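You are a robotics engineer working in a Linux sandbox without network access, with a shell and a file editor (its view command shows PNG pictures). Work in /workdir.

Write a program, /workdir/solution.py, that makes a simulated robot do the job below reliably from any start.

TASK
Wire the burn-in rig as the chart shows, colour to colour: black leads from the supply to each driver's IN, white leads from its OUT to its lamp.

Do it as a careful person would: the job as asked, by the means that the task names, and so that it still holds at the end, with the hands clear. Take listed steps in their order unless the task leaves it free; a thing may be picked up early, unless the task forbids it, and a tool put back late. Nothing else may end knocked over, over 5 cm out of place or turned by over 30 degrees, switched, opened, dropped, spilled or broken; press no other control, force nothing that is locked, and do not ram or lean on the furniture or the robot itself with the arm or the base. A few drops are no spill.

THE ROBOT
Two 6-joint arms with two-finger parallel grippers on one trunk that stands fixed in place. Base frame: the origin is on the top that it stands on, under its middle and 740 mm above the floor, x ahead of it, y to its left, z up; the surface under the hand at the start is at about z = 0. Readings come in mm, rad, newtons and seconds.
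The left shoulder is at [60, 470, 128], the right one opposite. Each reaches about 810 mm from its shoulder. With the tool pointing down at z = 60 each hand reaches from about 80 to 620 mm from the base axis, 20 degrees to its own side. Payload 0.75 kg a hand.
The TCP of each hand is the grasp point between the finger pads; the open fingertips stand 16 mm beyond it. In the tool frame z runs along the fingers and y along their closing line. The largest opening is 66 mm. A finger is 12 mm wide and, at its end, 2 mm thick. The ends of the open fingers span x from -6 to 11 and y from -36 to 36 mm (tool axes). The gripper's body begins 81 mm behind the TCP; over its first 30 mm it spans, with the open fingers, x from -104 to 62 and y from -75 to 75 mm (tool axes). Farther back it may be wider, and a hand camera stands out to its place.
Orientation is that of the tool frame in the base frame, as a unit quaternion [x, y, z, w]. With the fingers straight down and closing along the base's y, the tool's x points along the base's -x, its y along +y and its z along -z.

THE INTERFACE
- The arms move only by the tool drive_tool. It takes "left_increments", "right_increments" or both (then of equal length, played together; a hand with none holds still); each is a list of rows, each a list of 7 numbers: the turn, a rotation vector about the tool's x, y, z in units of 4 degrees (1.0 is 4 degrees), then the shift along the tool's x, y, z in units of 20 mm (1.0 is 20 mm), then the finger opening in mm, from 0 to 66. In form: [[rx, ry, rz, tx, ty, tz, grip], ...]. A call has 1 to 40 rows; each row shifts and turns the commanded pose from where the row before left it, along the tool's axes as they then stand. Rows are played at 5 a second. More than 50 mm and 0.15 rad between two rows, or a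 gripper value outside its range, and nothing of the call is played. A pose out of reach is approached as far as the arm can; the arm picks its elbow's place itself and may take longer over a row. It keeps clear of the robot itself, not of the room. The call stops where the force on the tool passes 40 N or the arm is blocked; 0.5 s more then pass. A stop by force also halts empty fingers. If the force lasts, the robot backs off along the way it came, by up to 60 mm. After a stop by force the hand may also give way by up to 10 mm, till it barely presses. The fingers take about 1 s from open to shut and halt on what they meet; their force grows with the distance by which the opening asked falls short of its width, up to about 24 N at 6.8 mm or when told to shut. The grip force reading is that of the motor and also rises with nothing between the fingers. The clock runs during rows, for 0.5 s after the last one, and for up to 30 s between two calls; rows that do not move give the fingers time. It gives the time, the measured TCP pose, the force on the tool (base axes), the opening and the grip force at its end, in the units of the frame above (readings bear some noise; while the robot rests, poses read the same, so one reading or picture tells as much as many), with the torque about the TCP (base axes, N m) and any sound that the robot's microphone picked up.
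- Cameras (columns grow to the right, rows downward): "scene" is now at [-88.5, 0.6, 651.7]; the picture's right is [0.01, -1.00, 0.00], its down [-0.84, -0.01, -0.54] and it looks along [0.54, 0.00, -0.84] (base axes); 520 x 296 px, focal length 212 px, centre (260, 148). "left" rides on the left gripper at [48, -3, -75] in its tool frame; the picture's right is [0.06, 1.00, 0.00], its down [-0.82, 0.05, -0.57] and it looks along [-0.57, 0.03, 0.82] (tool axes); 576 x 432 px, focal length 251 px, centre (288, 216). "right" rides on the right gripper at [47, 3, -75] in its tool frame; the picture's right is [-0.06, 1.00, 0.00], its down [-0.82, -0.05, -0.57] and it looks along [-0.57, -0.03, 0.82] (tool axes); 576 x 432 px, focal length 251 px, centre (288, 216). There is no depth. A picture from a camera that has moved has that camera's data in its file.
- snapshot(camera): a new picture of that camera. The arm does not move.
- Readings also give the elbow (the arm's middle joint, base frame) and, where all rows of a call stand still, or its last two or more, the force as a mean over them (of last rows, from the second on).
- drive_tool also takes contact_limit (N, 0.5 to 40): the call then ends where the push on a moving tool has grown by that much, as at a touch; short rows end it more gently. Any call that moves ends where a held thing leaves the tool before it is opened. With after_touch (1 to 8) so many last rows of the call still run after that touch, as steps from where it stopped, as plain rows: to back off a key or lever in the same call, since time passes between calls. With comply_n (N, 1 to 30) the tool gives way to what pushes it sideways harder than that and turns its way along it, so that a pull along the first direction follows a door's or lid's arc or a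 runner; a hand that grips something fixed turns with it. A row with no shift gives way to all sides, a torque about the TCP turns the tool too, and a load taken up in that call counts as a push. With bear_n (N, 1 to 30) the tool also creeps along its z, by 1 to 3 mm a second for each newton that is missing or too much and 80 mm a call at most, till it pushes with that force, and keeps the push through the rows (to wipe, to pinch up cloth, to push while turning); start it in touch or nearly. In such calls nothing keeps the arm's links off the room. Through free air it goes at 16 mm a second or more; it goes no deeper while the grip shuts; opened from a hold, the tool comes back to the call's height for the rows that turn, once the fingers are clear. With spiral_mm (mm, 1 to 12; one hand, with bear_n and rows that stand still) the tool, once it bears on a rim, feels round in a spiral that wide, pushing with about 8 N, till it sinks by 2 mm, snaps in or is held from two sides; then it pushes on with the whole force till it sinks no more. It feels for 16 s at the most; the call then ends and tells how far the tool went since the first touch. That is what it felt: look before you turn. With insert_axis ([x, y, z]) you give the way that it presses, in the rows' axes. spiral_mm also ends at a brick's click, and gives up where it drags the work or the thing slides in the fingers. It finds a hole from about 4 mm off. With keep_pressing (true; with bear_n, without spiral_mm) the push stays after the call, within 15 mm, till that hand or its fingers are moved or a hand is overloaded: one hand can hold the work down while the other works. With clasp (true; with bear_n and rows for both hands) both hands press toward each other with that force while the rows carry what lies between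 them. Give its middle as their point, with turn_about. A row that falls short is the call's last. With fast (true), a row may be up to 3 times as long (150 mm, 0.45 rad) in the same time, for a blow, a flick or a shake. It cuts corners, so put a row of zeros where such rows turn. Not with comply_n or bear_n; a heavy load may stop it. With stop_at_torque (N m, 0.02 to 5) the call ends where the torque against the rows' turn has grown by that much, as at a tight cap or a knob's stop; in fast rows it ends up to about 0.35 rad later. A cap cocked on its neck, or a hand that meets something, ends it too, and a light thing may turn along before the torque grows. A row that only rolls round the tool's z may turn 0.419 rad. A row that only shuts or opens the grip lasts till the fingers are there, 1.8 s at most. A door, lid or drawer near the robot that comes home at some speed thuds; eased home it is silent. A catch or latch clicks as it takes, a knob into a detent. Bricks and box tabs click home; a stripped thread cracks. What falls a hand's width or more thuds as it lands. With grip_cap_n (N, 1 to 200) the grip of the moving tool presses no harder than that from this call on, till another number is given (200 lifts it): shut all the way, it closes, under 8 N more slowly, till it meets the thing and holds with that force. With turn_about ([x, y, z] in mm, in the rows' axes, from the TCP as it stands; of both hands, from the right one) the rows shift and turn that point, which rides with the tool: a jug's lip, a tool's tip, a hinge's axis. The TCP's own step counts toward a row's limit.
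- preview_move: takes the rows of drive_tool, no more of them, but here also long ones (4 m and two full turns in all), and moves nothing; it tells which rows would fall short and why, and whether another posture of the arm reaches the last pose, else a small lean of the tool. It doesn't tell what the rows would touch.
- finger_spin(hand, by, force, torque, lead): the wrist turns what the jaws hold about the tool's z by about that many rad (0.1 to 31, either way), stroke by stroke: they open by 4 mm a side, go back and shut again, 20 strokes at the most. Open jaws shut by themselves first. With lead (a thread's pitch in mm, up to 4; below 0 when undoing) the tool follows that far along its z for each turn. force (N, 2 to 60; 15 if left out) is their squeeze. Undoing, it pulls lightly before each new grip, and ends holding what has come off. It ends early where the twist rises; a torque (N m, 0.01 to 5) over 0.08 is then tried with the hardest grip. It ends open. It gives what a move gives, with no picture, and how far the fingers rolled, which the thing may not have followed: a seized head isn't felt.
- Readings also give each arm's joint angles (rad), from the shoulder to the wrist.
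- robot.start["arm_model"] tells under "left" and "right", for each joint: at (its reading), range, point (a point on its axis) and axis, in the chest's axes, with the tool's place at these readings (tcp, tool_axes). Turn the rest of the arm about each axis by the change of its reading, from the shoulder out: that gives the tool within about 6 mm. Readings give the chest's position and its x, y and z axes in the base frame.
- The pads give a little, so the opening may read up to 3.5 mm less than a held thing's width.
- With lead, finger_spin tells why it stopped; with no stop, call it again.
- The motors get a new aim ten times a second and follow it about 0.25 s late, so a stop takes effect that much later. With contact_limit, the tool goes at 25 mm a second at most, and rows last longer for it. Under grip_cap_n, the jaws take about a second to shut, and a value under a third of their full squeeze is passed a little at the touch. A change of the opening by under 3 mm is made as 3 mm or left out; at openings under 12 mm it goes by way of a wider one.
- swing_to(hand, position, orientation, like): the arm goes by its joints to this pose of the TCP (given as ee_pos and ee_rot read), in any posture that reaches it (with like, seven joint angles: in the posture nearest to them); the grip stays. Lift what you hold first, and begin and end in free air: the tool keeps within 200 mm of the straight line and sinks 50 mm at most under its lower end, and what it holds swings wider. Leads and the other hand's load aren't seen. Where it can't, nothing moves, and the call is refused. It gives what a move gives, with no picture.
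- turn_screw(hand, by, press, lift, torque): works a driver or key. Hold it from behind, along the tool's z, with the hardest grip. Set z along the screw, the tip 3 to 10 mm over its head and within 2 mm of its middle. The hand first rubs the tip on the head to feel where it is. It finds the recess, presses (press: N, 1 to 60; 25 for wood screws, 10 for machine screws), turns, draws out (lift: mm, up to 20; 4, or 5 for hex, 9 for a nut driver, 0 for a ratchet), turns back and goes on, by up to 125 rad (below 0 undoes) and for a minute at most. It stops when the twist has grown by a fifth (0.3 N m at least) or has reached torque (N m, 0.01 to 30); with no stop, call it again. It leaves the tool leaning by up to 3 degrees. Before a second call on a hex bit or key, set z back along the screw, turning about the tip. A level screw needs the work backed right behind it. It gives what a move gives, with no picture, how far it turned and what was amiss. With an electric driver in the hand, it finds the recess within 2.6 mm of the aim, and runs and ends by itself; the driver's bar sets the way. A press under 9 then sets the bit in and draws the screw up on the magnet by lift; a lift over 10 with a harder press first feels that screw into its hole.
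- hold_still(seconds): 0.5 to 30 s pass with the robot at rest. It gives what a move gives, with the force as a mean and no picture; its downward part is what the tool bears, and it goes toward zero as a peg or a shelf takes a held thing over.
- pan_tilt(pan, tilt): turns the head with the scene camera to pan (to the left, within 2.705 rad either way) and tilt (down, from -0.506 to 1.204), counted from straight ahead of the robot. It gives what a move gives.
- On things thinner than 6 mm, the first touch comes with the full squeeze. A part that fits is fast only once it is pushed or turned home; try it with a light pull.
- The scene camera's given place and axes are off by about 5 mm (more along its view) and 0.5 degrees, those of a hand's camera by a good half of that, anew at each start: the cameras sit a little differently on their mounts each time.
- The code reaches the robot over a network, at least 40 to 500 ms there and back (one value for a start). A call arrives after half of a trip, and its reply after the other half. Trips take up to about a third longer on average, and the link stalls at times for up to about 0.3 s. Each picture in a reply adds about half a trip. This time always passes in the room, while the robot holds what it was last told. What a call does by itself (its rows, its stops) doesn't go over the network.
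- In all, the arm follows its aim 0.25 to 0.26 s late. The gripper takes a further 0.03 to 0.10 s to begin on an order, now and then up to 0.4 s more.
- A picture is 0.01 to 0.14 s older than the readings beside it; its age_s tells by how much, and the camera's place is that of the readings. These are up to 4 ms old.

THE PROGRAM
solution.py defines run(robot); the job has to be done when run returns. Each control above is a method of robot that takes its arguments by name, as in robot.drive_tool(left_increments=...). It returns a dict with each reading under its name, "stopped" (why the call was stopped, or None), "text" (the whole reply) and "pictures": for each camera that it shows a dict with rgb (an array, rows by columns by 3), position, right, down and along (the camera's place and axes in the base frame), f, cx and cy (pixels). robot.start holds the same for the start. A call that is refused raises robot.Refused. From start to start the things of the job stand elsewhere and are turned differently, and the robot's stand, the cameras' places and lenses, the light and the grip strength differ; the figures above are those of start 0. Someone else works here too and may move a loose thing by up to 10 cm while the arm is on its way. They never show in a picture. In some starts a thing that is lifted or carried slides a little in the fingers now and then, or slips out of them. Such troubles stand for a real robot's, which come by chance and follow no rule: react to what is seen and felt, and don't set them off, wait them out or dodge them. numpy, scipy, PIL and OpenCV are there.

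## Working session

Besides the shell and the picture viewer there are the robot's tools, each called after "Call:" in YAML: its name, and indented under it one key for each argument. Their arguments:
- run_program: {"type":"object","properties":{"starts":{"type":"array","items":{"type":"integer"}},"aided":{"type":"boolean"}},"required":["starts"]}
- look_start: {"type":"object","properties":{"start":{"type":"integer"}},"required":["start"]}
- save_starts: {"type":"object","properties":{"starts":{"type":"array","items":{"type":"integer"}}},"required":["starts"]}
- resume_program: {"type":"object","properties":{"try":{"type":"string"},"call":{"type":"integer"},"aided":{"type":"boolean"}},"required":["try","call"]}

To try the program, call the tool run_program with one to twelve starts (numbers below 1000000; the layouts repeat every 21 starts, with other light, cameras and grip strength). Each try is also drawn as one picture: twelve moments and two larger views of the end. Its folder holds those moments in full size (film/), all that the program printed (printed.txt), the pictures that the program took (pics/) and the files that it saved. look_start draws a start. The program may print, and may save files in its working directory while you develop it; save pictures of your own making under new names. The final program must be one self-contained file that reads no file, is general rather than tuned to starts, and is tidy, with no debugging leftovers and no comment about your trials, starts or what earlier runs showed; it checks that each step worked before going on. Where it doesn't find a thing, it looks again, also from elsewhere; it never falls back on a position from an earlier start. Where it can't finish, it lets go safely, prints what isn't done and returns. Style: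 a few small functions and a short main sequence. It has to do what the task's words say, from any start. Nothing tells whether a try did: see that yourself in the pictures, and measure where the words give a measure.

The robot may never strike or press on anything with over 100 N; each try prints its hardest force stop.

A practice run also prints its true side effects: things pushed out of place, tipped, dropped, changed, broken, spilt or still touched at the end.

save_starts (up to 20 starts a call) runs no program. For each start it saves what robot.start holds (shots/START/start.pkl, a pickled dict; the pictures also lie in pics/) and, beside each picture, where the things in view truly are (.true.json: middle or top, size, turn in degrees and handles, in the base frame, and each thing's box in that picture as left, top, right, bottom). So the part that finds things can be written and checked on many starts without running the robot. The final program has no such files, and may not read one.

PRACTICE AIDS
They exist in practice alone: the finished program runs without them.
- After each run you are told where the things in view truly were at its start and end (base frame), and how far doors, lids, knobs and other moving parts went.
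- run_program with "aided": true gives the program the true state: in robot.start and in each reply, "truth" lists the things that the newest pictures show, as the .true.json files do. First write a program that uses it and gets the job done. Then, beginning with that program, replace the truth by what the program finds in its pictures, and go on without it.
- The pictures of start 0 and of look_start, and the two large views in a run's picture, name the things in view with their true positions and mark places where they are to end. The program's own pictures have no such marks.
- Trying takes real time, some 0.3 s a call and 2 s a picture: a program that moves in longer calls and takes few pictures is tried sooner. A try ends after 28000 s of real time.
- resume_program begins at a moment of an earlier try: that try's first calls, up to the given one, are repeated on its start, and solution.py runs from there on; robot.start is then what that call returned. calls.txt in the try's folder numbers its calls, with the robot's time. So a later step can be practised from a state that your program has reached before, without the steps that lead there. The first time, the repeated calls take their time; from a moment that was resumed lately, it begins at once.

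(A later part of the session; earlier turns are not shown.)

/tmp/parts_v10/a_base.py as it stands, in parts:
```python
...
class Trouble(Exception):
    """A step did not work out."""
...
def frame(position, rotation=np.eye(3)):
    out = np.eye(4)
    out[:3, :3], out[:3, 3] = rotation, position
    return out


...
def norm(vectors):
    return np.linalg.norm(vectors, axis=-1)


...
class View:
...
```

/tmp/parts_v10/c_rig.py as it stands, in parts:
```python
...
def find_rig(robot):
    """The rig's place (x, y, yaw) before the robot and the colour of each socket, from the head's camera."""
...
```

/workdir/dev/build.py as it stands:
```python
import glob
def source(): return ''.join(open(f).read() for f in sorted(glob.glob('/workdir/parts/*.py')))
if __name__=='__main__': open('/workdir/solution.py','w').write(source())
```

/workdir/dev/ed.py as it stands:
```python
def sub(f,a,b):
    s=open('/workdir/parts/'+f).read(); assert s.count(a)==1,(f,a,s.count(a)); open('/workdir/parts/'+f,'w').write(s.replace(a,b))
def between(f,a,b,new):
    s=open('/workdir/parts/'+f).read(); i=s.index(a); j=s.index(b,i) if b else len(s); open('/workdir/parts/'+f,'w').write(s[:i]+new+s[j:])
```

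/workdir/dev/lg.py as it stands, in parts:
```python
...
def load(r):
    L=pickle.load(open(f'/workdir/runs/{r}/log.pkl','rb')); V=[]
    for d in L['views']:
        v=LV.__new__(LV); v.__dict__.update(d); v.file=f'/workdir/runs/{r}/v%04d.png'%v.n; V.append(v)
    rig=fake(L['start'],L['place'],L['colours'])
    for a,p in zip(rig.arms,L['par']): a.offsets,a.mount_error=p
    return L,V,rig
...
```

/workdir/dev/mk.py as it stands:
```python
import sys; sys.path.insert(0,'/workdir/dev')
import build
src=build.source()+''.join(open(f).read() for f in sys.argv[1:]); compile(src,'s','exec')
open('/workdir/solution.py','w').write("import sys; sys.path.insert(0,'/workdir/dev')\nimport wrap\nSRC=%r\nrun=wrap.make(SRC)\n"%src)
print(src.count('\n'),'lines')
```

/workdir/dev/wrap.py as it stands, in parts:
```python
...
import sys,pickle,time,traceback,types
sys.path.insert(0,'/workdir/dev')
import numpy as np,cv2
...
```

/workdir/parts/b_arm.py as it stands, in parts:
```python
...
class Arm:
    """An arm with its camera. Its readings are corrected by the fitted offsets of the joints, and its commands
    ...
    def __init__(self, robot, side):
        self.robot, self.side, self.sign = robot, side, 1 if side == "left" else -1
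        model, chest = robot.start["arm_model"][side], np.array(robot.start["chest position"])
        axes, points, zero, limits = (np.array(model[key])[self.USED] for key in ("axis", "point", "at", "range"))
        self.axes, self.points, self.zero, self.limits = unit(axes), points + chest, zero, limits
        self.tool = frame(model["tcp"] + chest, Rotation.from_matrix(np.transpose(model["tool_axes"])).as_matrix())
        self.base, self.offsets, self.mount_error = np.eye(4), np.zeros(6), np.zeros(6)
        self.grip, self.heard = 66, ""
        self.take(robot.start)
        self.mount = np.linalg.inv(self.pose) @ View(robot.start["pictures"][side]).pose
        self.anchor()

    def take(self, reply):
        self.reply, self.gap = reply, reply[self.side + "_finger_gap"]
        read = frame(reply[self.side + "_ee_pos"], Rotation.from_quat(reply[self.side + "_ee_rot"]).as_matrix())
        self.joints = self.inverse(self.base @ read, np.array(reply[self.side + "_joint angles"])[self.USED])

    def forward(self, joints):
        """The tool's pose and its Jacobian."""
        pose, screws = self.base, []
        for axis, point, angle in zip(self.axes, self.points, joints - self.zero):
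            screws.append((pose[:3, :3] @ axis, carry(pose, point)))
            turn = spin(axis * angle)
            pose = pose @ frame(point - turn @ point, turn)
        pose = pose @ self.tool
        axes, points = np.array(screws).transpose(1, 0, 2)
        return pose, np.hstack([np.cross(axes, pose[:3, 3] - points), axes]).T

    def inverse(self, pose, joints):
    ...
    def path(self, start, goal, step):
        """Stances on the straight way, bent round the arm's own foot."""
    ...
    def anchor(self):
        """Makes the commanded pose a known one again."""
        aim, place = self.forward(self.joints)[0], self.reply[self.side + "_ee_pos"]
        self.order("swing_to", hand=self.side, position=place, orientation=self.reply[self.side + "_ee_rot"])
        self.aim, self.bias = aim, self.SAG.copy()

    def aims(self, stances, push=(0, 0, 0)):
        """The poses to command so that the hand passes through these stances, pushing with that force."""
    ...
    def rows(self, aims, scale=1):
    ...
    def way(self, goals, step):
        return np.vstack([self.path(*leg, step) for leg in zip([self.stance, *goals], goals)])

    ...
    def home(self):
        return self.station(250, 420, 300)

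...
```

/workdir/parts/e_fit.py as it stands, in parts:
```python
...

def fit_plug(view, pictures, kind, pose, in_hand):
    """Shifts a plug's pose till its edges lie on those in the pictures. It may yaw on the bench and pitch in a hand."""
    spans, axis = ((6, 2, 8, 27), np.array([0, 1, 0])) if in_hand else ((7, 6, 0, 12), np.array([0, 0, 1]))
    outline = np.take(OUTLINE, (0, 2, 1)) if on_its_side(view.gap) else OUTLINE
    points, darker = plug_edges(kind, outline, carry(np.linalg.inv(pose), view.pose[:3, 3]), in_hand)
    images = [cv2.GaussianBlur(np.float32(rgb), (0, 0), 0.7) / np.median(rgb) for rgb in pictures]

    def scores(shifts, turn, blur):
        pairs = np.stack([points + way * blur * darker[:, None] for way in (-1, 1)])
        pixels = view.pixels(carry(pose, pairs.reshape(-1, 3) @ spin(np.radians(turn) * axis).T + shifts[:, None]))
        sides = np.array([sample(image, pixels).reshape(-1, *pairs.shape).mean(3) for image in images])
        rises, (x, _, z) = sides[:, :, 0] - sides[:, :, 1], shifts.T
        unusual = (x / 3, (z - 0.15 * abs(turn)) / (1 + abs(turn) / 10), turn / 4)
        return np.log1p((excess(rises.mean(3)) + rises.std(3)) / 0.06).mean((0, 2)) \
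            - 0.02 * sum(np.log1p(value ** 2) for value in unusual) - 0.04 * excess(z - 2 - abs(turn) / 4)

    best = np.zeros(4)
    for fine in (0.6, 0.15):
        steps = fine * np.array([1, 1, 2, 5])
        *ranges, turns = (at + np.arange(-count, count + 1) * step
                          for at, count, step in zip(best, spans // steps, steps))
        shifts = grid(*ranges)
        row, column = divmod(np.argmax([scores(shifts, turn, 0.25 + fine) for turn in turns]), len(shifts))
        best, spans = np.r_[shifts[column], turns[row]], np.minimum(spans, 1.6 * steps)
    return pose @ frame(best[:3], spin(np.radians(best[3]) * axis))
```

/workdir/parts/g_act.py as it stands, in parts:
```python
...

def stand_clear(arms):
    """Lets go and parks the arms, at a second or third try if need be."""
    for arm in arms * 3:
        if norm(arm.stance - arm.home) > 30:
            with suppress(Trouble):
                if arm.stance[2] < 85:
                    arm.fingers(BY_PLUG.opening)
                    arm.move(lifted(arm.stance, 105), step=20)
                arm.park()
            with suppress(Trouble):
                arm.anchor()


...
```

```bash
cd /workdir; cat > dev/x3.py <<'E'
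import pickle,numpy as np,glob,os
np.set_printoptions(precision=2,suppress=True,linewidth=200)
S={}
for f in glob.glob('shots/*/start.pkl'):
    s=pickle.load(open(f,'rb')); s.pop('pictures'); S[int(f.split('/')[1])]=s
for f in glob.glob('runs/0[34]*/log.pkl'):
    try: s=pickle.load(open(f,'rb'))['start']
    except Exception: continue
    if s['time']==0: s.pop('pictures'); S[int(f.split('start')[1].split('/')[0])]=s
print(len(S))
for side in('left','right'):
    A=np.array([[n,*s[side+'_ee_pos'],*s[side+'_ee_rot'],*s[side+'_joint angles'],s[side+'_finger_gap']] for n,s in S.items()])
    print(side,'min',A.min(0)[1:]); print(side,'max',A.max(0)[1:])
    for r in A[A[:,11].argsort()[:6]]: print('  ',int(r[0]),r[1:4],r[8:15])
d=sorted((np.linalg.norm(np.subtract(s['left_ee_pos'],s['right_ee_pos'])),n,s['left_ee_pos'],s['right_ee_pos']) for n,s in S.items()); print(d[:4])
print(np.array([s['head pan, tilt'] for s in S.values()]).min(0),np.array([s['head pan, tilt'] for s in S.values()]).max(0))
print(np.ptp([s['chest position'] for s in S.values()],axis=0),np.ptp([np.ravel(s['chest axes']) for s in S.values()],axis=0))
for c in('scene','left'):
    f=[pickle.load(open(f,'rb'))['pictures'][c] for f in glob.glob('shots/*/start.pkl')]
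    print(c,'f',min(p['f'] for p in f),max(p['f'] for p in f),{p['rgb'].shape for p in f},np.percentile([np.median(p['rgb']) for p in f],[0,5,50,95,100]))
E
python3 dev/x3.py
```

```text
147
left min [264.4    1.8  203.8   -0.     1.    -0.    -0.01  -0.    -0.07   0.     0.25  -0.     1.49  -0.01  65.9 ]
left max [397.5  470.2  306.     0.     1.     0.01  -0.     1.11   0.82   0.     1.73   0.     2.16   1.11  66.1 ]
   128 [289.3  28.6 269.7] [1.09 0.75 0.   0.25 0.   2.16 1.09]
   130 [290.1   1.8 231.4] [1.11 0.82 0.   0.26 0.   2.08 1.11]
   11 [352.2  38.3 232.3] [0.98 0.81 0.   0.27 0.   2.08 0.97]
   74 [290.4   2.6 232.3] [1.11 0.81 0.   0.27 0.   2.07 1.11]
   109 [290.1   2.4 231.6] [1.11 0.81 0.   0.27 0.   2.07 1.11]
   205 [352.3  38.8 231.1] [0.98 0.81 0.   0.28 0.   2.07 0.97]
right min [ 263.5  -471.8   233.2    -0.      1.     -0.01   -0.01   -0.     -0.3     0.      0.86   -0.01    1.58   -0.01   65.9 ]
right max [420.9  -79.9  351.6    0.     1.    -0.    -0.     1.06   0.44   0.     1.75   0.     1.98   1.06  66.1 ]
   840008 [279.1 -79.9 281.9] [1.06 0.38 0.   0.86 0.   1.91 1.06]
   211 [342.5 -89.5 233.7] [0.93 0.44 0.   0.93 0.   1.78 0.93]
   210 [276.  -89.7 280.4] [1.05 0.33 0.   0.95 0.   1.88 1.05]
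   5019 [340.6 -96.9 233.4] [0.93 0.41 0.   0.98 0.   1.76 0.92]
   840021 [275.1 -91.9 276.9] [1.05 0.31 0.   0.98 0.   1.86 1.05]
   13 [274.6 -93.2 277.2] [1.05 0.31 0.   0.99 0.   1.86 1.05]
[(np.float64(219.9688387022125), 840012, [282.0, 68.0, 282.7], [321.9, -148.2, 275.5]), (np.float64(220.60437438999253), 840005, [279.3, 78.6, 276.2], [328.7, -132.2, 233.9]), (np.float64(222.1121113311924), 8, [273.9, 97.6, 288.9], [337.8, -107.7, 233.2]), (np.float64(235.00506377523016), 52, [338.9, 102.6, 233.4], [329.2, -132.2, 234.9])]
[-0.33  0.86] [0.28 1.2 ]
[0.4 0.4 0.5] [0. 0. 0. 0. 0. 0. 0. 0. 0.]
scene f 177.6 245.9 {(296, 520, 3)} [ 74.   84.1  97.  112.9 137. ]
left f 250.8 250.8 {(432, 576, 3)} [ 55.   71.   80.   93.9 115. ]
```

```bash
cd /workdir; cat > /tmp/e.py <<'E'
import sys; sys.path.insert(0,'/workdir/dev')
from ed import *
between('b_arm.py','        self.mount = np.linalg.inv(self.pose)','    def forward(self','''        self.mount = np.linalg.inv(self.read) @ View(robot.start["pictures"][side]).pose
        self.aim, self.bias = self.read, np.zeros(6)

    def take(self, reply):
        """Notes the readings. The pose tells the joints more finely than their own, unless the arm is stretched out."""
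        self.reply, self.gap = reply, reply[self.side + "_finger_gap"]
        self.read = frame(reply[self.side + "_ee_pos"], Rotation.from_quat(reply[self.side + "_ee_rot"]).as_matrix())
        self.joints = np.array(reply[self.side + "_joint angles"])[self.USED]
        with suppress(Trouble):
            self.joints = self.inverse(self.base @ self.read, self.joints)

''')
sub('g_act.py','''        stand_clear(arms)
        rig = Rig(robot, arms)''','''        stand_clear(arms)
        for arm in arms:
            arm.anchor()
        rig = Rig(robot, arms)''')
E
python3 /tmp/e.py; cat > dev/x4.py <<'E'
import sys; sys.path.insert(0,'/workdir/dev')
import pickle,numpy as np,build,glob,collections
exec(build.source())
np.set_printoptions(precision=1,suppress=True,linewidth=200)
class R:
    def pan_tilt(s,**k): s.n+=1
    def snapshot(s,**k):
        if s.n>1: raise Trouble('first look failed')
        return s.start
out=collections.Counter()
for f in sorted(glob.glob('shots/*/start.pkl')):
    r=R(); r.n=0; r.start=pickle.load(open(f,'rb')); n=int(f.split('/')[1])
    for side in('left','right'):
        a=Arm(r,side); aims=a.aims(a.way([a.home],35)); rows=np.array(a.rows(aims))
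        off=norm(aims[-1][:3,3]-a.home[:3])
        if off>15 or a.joints[2]<0.3: print(n,side,'elbow %.2f'%a.joints[2],'rows',len(rows),'max',np.abs(rows).max(0)[:6],'end off %.0f'%off,'mount',a.mount[:3,3])
    try: p,c=find_rig(r); out[(n%21,tuple(np.round(np.array(p)/[20,20,6]).astype(int)),''.join(x[0] for x in c))]+=1
    except Trouble as t: print(n,t,r.start['head pan, tilt'],r.start['pictures']['scene']['f'])
for k in sorted(out): print(k[0],*k[1],k[2],out[k],end=' | ')
E
timeout 560 python3 dev/x4.py
```

```text
11 left elbow 0.27 rows 12 max [0.2 0.2 0.  0.5 1.7 0.6] end off 5 mount [ 48.5  -3.3 -73.3]
128 left elbow 0.25 rows 12 max [0.2 0.2 0.  0.2 1.8 0.4] end off 5 mount [ 47.1  -3.7 -73.5]
130 left elbow 0.26 rows 13 max [0.2 0.1 0.  0.2 1.8 0.6] end off 5 mount [ 48.7  -2.1 -73.4]
130 first look failed [-0.072, 0.97] 181.2
2 first look failed [0.016, 0.899] 197.2
205 left elbow 0.29 rows 12 max [0.2 0.2 0.  0.5 1.7 0.6] end off 5 mount [ 46.5  -3.5 -74. ]
205 first look failed [-0.108, 0.995] 241.2
4 first look failed [0.063, 1.068] 231.5
5002 first look failed [0.086, 1.141] 226.1
5014 first look failed [-0.171, 0.962] 201.6
0 20 3 0 grggrrrgbyyybbby 2 | 0 21 2 0 grggrrrgbyyybbby 1 | 0 21 3 0 grggrrrgbyyybbby 1 | 0 22 3 0 grggrrrgbyyybbby 1 | 1 21 2 0 grggrrrgbyyybbby 3 | 1 21 3 0 grggrrrgbyyybbby 1 | 2 20 -2 0 grggrrrgbyyybbby 1 | 2 21 -2 0 grggrrrgbyyybbby 3 | 3 21 2 0 grggrrrgbyyybbby 1 | 3 21 3 0 grggrrrgbyyybbby 1 | 3 22 3 0 grggrrrgbyyybbby 2 | 4 19 0 0 grggrrrgbyyybbby 2 | 5 21 2 0 grggrrrgbyyybbby 2 | 5 21 3 0 grggrrrgbyyybbby 2 | 6 21 -3 0 grggrrrgbyyybbby 2 | 6 21 -2 0 grggrrrgbyyybbby 2 | 7 21 -2 0 grggrrrgbyyybbby 4 | 8 21 2 0 grggrrrgbyyybbby 2 | 8 21 3 0 grggrrrgbyyybbby 1 | 8 22 3 0 grggrrrgbyyybbby 1 | 9 21 2 0 grggrrrgbyyybbby 1 | 9 21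 3 0 grggrrrgbyyybbby 3 | 10 21 2 0 grggrrrgbyyybbby 3 | 10 22 3 0 grggrrrgbyyybbby 1 | 11 21 -3 0 grggrrrgbyyybbby 3 | 11 21 -2 0 grggrrrgbyyybbby 1 | 12 20 3 0 grggrrrgbyyybbby 1 | 12 21 2 0 grggrrrgbyyybbby 1 | 12 21 3 0 grggrrrgbyyybbby 2 | 13 20 2 0 grggrrrgbyyybbby 1 | 13 21 2 0 grggrrrgbyyybbby 2 | 13 21 3 0 grggrrrgbyyybbby 1 | 14 20 -2 0 grggrrrgbyyybbby 1 | 14 21 -3 0 grggrrrgbyyybbby 1 | 14 21 -2 0 grggrrrgbyyybbby 2 | 15 21 2 0 grggrrrgbyyybbby 1 | 15 21 3 0 grggrrrgbyyybbby 3 | 16 21 -3 0 grggrrrgbyyybbby 1 | 16 22 -3 0 grggrrrgbyyybbby 1 | 17 20 -2 0 grggrrrgbyyybbby 1 | 17 21 -3 0 grggrrrgbyyybbby 2 | 17 21 -2 0 grggrrrgbyyybbby 1 | 18 20 2 0 grggrrrgbyyybbby 1 | 18 21 2 0 grggrrrgbyyybbby 2 | 18 21 3 0 grggrrrgbyyybbby 1 | 19 21 2 0 grggrrrgbyyybbby 3 | 19 21 3 0 grggrrrgbyyybbby 1 | 
```

```bash
cd /workdir && awk 'length>120' parts/*.py && wc -l parts/*.py && python3 dev/mk.py && ls -la solution.py && diff -r parts /tmp/parts_v10
```

```text
  136 parts/a_base.py
  190 parts/b_arm.py
  177 parts/c_rig.py
  229 parts/d_bench.py
   55 parts/e_fit.py
  257 parts/f_plan.py
  235 parts/g_act.py
 1279 total
1279 lines
-rw-r--r-- 1 agent agent 67942 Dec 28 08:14 solution.py
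diff -r parts/b_arm.py /tmp/parts_v10/b_arm.py
22,23c22,23
<         self.mount = np.linalg.inv(self.read) @ View(robot.start["pictures"][side]).pose
<         self.aim, self.bias = self.read, np.zeros(6)
---
>         self.mount = np.linalg.inv(self.pose) @ View(robot.start["pictures"][side]).pose
>         self.anchor()
26d25
<         """Notes the readings. The pose tells the joints more finely than their own, unless the arm is stretched out."""
28,31c27,28
<         self.read = frame(reply[self.side + "_ee_pos"], Rotation.from_quat(reply[self.side + "_ee_rot"]).as_matrix())
<         self.joints = np.array(reply[self.side + "_joint angles"])[self.USED]
<         with suppress(Trouble):
<             self.joints = self.inverse(self.base @ self.read, self.joints)
---
>         read = frame(reply[self.side + "_ee_pos"], Rotation.from_quat(reply[self.side + "_ee_rot"]).as_matrix())
>         self.joints = self.inverse(self.base @ read, np.array(reply[self.side + "_joint angles"])[self.USED])
diff -r parts/g_act.py /tmp/parts_v10/g_act.py
5,6c5
< def sweep(rig, ahead):
<     """Pictures the bench with both hands' cameras, along a line so far ahead of the robot."""
---
> def sweep(rig):
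10c9
<             arm.move(arm.station(ahead, aside, 180, -90, -2.5 - aside / 45), step=44, rest=3)
---
>             arm.move(arm.station(225, aside, 180, -90, -2.5 - aside / 45), step=44, rest=3)
165c164
< def advance(rig, bench, tried):
---
> def advance(rig, tried):
168c167
<     for job in jobs(rig, bench, earlier):
---
>     for job in jobs(rig, sweep(rig), earlier):
203,205c202,203
<     """Looks and acts in turn till all sockets are filled. After a mishap it looks from elsewhere."""
<     tried, most, idle, mishaps = [], 0, 0, 0
<     while len(rig.filled) < 16 and idle < 45:
---
>     tried, most, setbacks = [], 0, 0
>     while len(rig.filled) < 16 and setbacks < 45:
209c207
<             advance(rig, sweep(rig, ahead=225 + 25 * (mishaps % 3)), tried)
---
>             advance(rig, tried)
212d209
<             mishaps += 1
214c211
<         if len(rig.filled) == 16 or idle % 12 == 11 or any("pop" in arm.heard for arm in rig.arms):
---
>         if len(rig.filled) == 16 or setbacks % 12 == 11 or any("pop" in arm.heard for arm in rig.arms):
218c215
<         idle += 1
---
>         setbacks += 1
220c217
<             tried, most, idle, mishaps = [], len(rig.filled), 0, 0
---
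>             tried, most, setbacks = [], len(rig.filled), 0
227,228d223
<         for arm in arms:
<             arm.anchor()
```

```bash
cd /workdir && cat parts/a_base.py parts/b_arm.py
```

```text
"""Wires the burn-in rig: finds the sockets and the leads with the cameras, then seats one plug after another.

Lengths are in mm. Places are given in the rig's frame: x runs into the sockets, y along them, z up from the bench.
A stance is the place of a hand with its yaw, pitch and roll in degrees; at zero the fingers point straight down.
"""
from collections import namedtuple
from contextlib import suppress
from itertools import combinations, product

import cv2
import numpy as np
from scipy.optimize import least_squares
from scipy.spatial.transform import Rotation

Kind = namedtuple("Kind", "name shade cable tip looks_nearer")
BLACK = Kind("black", -1, 270, 22.5, 0.0)
WHITE = Kind("white", 1, 330, 22.0, 0.6)
OUTLINE = (12.4, 6.7, 5.6)
RELIEF = 22.0
CARRY_HEIGHT = 70

SOCKET_Y = (403, 319, 249, 207, 159, 117, 63, 21, -21, -63, -117, -159, -207, -249, -319, -403)
SOCKETS = np.array([[0, y, 36.0] for y in SOCKET_Y])
BACKS = SOCKETS[:, :2] - [35, 0]
TAKES = [BLACK if abs(y) in (21, 63, 117, 207) else WHITE for y in SOCKET_Y]
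HUES = {"red": 0, "yellow": 48, "green": 140, "blue": 220}
DOWN = np.diag([-1.0, 1.0, -1.0])


class Trouble(Exception):
    """A step did not work out."""


# Geometry

def spin(vector):
    return cv2.Rodrigues(np.asarray(vector, float))[0]


def turn_of(matrix):
    return Rotation.from_matrix(matrix).as_rotvec()


def frame(position, rotation=np.eye(3)):
    out = np.eye(4)
    out[:3, :3], out[:3, 3] = rotation, position
    return out


def carry(pose, points):
    return np.asarray(points, float) @ pose[:3, :3].T + pose[:3, 3]


def axes_of(yaw, pitch=0.0, roll=0.0):
    return Rotation.from_euler("ZYX", [yaw, -pitch, roll], degrees=True).as_matrix()


def pose_of(stance):
    return frame(stance[:3], axes_of(*stance[3:]) @ DOWN)


def stance_of(pose, about=0.0):
    yaw, pitch, roll = Rotation.from_matrix(pose[:3, :3] @ DOWN).as_euler("ZYX", degrees=True)
    return np.r_[pose[:3, 3], wrap(yaw, about), -pitch, roll]


def lifted(stance, height=CARRY_HEIGHT):
    return np.r_[stance[:2], height, stance[3:]]


def excess(value):
    return np.clip(value, 0, None)


def norm(vectors):
    return np.linalg.norm(vectors, axis=-1)


def unit(vectors):
    return vectors / np.maximum(norm(vectors), 1e-9)[..., None]


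def towards(degrees):
    return np.stack([np.cos(np.radians(degrees)), np.sin(np.radians(degrees))], -1)


def bearing(vectors):
    return np.degrees(np.arctan2(vectors[..., 1], vectors[..., 0]))


def wrap(degrees, about=0.0):
    return (degrees - about + 180) % 360 - 180 + about


def grid(*ranges):
    return np.stack(np.meshgrid(*ranges, indexing="ij"), -1).reshape(-1, len(ranges)).astype(float)


def lay(places, points):
    """Points of a thing's own plane, for each of its places (x, y, heading)."""
    places, points = np.asarray(places, float)[..., None, :], np.asarray(points, float)
    return places[..., :2] + points[:, :1] * towards(places[..., 2]) + points[:, 1:2] * towards(places[..., 2] + 90)


def sample(image, pixels):
    pixels = np.asarray(pixels, np.float32)
    count = pixels.size // 2
    padded = np.resize(pixels, (count // 1024 + 1, 1024, 2))
    values = cv2.remap(image, padded, None, cv2.INTER_LINEAR)
    return values.reshape(-1, *image.shape[2:])[:count].reshape(pixels.shape[:-1] + image.shape[2:])


class View:
    def __init__(self, picture):
        self.rgb, self.f = picture["rgb"], picture["f"]
        self.centre = np.array([picture["cx"], picture["cy"]]) - 0.5
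        self.pose = frame(picture["position"], np.column_stack([picture["right"], picture["down"], picture["along"]]))
        self.joints = self.gap = self.tool = None

    def pixels(self, points):
        local = (np.asarray(points, float) - self.pose[:3, 3]) @ self.pose[:3, :3]
        return local[..., :2] / np.maximum(local[..., 2:], 1e-3) * self.f + self.centre

    def rays(self, pixels):
        flat = (np.asarray(pixels, float) - self.centre) / self.f
        return unit(np.concatenate([flat, np.ones_like(flat[..., :1])], -1)) @ self.pose[:3, :3].T

    def weights(self):
        """How much each pixel tells of the bench: most straight below, nothing where the fingers are."""
        rows, columns = self.rgb.shape[:2]
        rays = self.rays(np.dstack(np.meshgrid(np.arange(1.5, columns, 4), np.arange(1.5, rows, 4))))
        lens, local = carry(np.linalg.inv(self.tool), self.pose[:3, 3]), rays @ self.tool[:3, :3]
        at_tips = lens + local * (16 - lens[2]) / local[..., 2:]
        free = (at_tips[..., 0] > 14) | (np.abs(at_tips[..., 1]) < self.gap / 2 - 4)
        steep = excess(-rays[..., 2] - 0.55) ** 4 * (free & (local[..., 2] > 0))
        return cv2.resize(steep.astype(np.float32), (columns, rows), interpolation=cv2.INTER_NEAREST)


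# The arms

class Arm:
    """An arm with its camera. Its readings are corrected by the fitted offsets of the joints, and its commands
    run ahead of the joints by the lag that weight, friction and push cause."""
    USED = [0, 1, 3, 4, 5, 6]
    SAG = np.radians([0, -1.1, -0.15, 0, -0.1, 0])
    FRICTION = np.radians([0.21, 1.05, 0.4, 0.26, 0.3, 0.3])
    STIFFNESS = np.array([130e3, 80e3, 300e3, 50e3, 120e3, 8e3])

    def __init__(self, robot, side):
        self.robot, self.side, self.sign = robot, side, 1 if side == "left" else -1
        model, chest = robot.start["arm_model"][side], np.array(robot.start["chest position"])
        axes, points, zero, limits = (np.array(model[key])[self.USED] for key in ("axis", "point", "at", "range"))
        self.axes, self.points, self.zero, self.limits = unit(axes), points + chest, zero, limits
        self.tool = frame(model["tcp"] + chest, Rotation.from_matrix(np.transpose(model["tool_axes"])).as_matrix())
        self.base, self.offsets, self.mount_error = np.eye(4), np.zeros(6), np.zeros(6)
        self.grip, self.heard = 66, ""
        self.take(robot.start)
        self.mount = np.linalg.inv(self.read) @ View(robot.start["pictures"][side]).pose
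        self.aim, self.bias = self.read, np.zeros(6)

    def take(self, reply):
        """Notes the readings. The pose tells the joints more finely than their own, unless the arm is stretched out."""
        self.reply, self.gap = reply, reply[self.side + "_finger_gap"]
        self.read = frame(reply[self.side + "_ee_pos"], Rotation.from_quat(reply[self.side + "_ee_rot"]).as_matrix())
        self.joints = np.array(reply[self.side + "_joint angles"])[self.USED]
        with suppress(Trouble):
            self.joints = self.inverse(self.base @ self.read, self.joints)

    def forward(self, joints):
        """The tool's pose and its Jacobian."""
        pose, screws = self.base, []
        for axis, point, angle in zip(self.axes, self.points, joints - self.zero):
            screws.append((pose[:3, :3] @ axis, carry(pose, point)))
            turn = spin(axis * angle)
            pose = pose @ frame(point - turn @ point, turn)
        pose = pose @ self.tool
        axes, points = np.array(screws).transpose(1, 0, 2)
        return pose, np.hstack([np.cross(axes, pose[:3, 3] - points), axes]).T

    def inverse(self, pose, joints):
        for _ in range(30):
            now, jacobian = self.forward(joints)
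            error = np.r_[pose[:3, 3] - now[:3, 3], turn_of(pose[:3, :3] @ now[:3, :3].T)]
            step = np.linalg.lstsq(jacobian, error, rcond=None)[0]
            joints = joints + step * min(1.0, 0.4 / (np.abs(step).max() + 1e-12))
            if np.abs(step).max() < 1e-4:
                return joints
        raise Trouble("a pose is out of reach")

    @property
    def pose(self):
        return self.forward(self.joints + self.offsets)[0]

    @property
    def stance(self):
        return stance_of(self.pose, self.sign * np.degrees(self.joints[5] - self.joints[0]))

    @property
    def foot(self):
        return carry(self.base, self.points[0])[:2]

    def swivel(self, places):
        """The first joint's angle in degrees for a hand at these places."""
        return -self.sign * bearing(places[..., :2] - self.foot)

    def station(self, ahead, aside, height, yaw=0, pitch=0):
        """A stance given from the robot's base, toward this arm's side."""
        return np.r_[carry(self.base, [ahead, self.sign * aside, height]), self.sign * yaw, pitch, 0]

    def above(self, spot):
        """Stances within reach from which to look at a spot (x, y, yaw) closely."""
        out = spot[:2] - self.foot
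        places = (self.foot + unit(out) * np.clip(norm(out), least, 555) for least in (190, 215, 240))
        return filter(self.gets_through, (np.r_[place, 100, spot[2], 0, 0] for place in places))

    def path(self, start, goal, step):
        """Stances on the straight way, bent round the arm's own foot."""
        change = goal - start
        stances = np.linspace(start, goal, int(max(norm(change[:3]) / step, norm(change[3:]) * 5 / max(step, 35))) + 2)
        out = stances[:, :2] - self.foot
        nearest = min(200, *norm(out[[0, -1]]))
        stances[:, :2] = self.foot + unit(out) * np.maximum(norm(out), nearest)[:, None]
        return stances[1:]

    def reaches(self, stance):
        swivel = self.swivel(stance)
        seed = np.radians([swivel, 20, 90, 0, 75, swivel + self.sign * stance[3]])
        try:
            joints = self.inverse(pose_of(stance), seed)
        except Trouble:
            return False
        spare = np.minimum(joints - self.limits[:, 0], self.limits[:, 1] - joints)
        return joints[2] > 0.5 and spare.min() > 0.12 and norm(stance[:2] - self.foot) > 150

    def locate(self, view):
        view.tool = self.forward(view.joints + self.offsets)[0]
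        view.pose = view.tool @ self.mount @ frame(self.mount_error[:3], spin(self.mount_error[3:]))
        return view

    def look(self):
        view = View(self.robot.snapshot(camera=self.side)["pictures"][self.side])
        view.joints = self.inverse(self.base @ view.pose @ np.linalg.inv(self.mount), self.joints)
        view.gap = self.gap
        return self.locate(view)

    def order(self, control, **arguments):
        try:
            self.take(getattr(self.robot, control)(**arguments))
        except self.robot.Refused as refusal:
            raise Trouble(f"the {self.side} arm refused: {refusal}") from refusal
        self.heard += str(self.reply.get("heard"))

    def anchor(self):
        """Makes the commanded pose a known one again."""
        aim, place = self.forward(self.joints)[0], self.reply[self.side + "_ee_pos"]
        self.order("swing_to", hand=self.side, position=place, orientation=self.reply[self.side + "_ee_rot"])
        self.aim, self.bias = aim, self.SAG.copy()

    def aims(self, stances, push=(0, 0, 0)):
        """The poses to command so that the hand passes through these stances, pushing with that force."""
        joints, lead, aims = self.joints + self.offsets, np.zeros(6), []
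        for stance in stances:
            before, joints = joints, self.inverse(pose_of(stance), joints)
            lead = np.clip(lead + (joints - before) / np.radians(0.1), -1, 1)
            give = push @ self.forward(joints)[1][:3] / self.STIFFNESS
            aims.append(self.forward(joints - self.offsets + self.bias + lead * self.FRICTION + give)[0])
        return aims

    def rows(self, aims, scale=1):
        rows = []
        for before, aim in zip([self.aim, *aims], aims):
            step = np.linalg.inv(before) @ aim
            turn = turn_of(step[:3, :3])
            count = int(max(norm(step[:3, 3]) / 45, norm(turn) / 0.14) / scale) + 1
            rows += [[*np.degrees(turn) / count / 4, *spin(-turn * k / count) @ step[:3, 3] / count / 20, self.grip]
                     for k in range(count)]
        return np.reshape(rows, (-1, 7)).tolist()

    def drive(self, aims, rest=1):
        rows = self.rows(aims) + [[0, 0, 0, 0, 0, 0, self.grip]] * rest
        self.aim = [self.aim, *aims][-1]
        for first in range(0, len(rows), 40):
            self.order("drive_tool", **{self.side + "_increments": rows[first:first + 40]})
            if self.reply["stopped"] or "short" in self.reply["text"]:
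                self.aim, self.bias = self.forward(self.joints)[0], np.zeros(6)
                raise Trouble(f"the {self.side} arm did not get there: {self.reply['stopped'] or 'it fell short'}")

    def way(self, goals, step):
        return np.vstack([self.path(*leg, step) for leg in zip([self.stance, *goals], goals)])

    def gets_through(self, *goals):
        """Whether the robot itself finds this way within reach and clear of its own body."""
        try:
            rows = self.rows(self.aims(self.way(goals, 160)), scale=6)
            return "short" not in self.robot.preview_move(**{self.side + "_increments": rows})["text"]
        except (Trouble, self.robot.Refused):
            return False

    def move(self, *goals, step=35, push=(0, 0, 0), rest=1):
        self.drive(self.aims(self.way(goals, step), push), rest)
        if norm(self.stance - goals[-1]) > 30:
            raise Trouble(f"the {self.side} arm is held up")

    def settle(self, goal, tolerance=1.0, step=10):
        self.move(goal, step=step)
        for _ in range(8):
            if norm((self.stance - goal)[:3]) < tolerance:
                break
            self.move(goal)
            behind = self.inverse(pose_of(goal), self.joints) - self.offsets - self.joints
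            self.bias += 0.5 * np.clip(behind, -0.02, 0.02)

    def ease(self):
        self.move(self.stance)

    def fingers(self, opening, rest=5):
        self.grip = opening
        self.drive([], rest)

    @property
    def home(self):
        return self.station(250, 420, 300)

    def park(self):
        self.grip = 66
        self.move(self.home)
```

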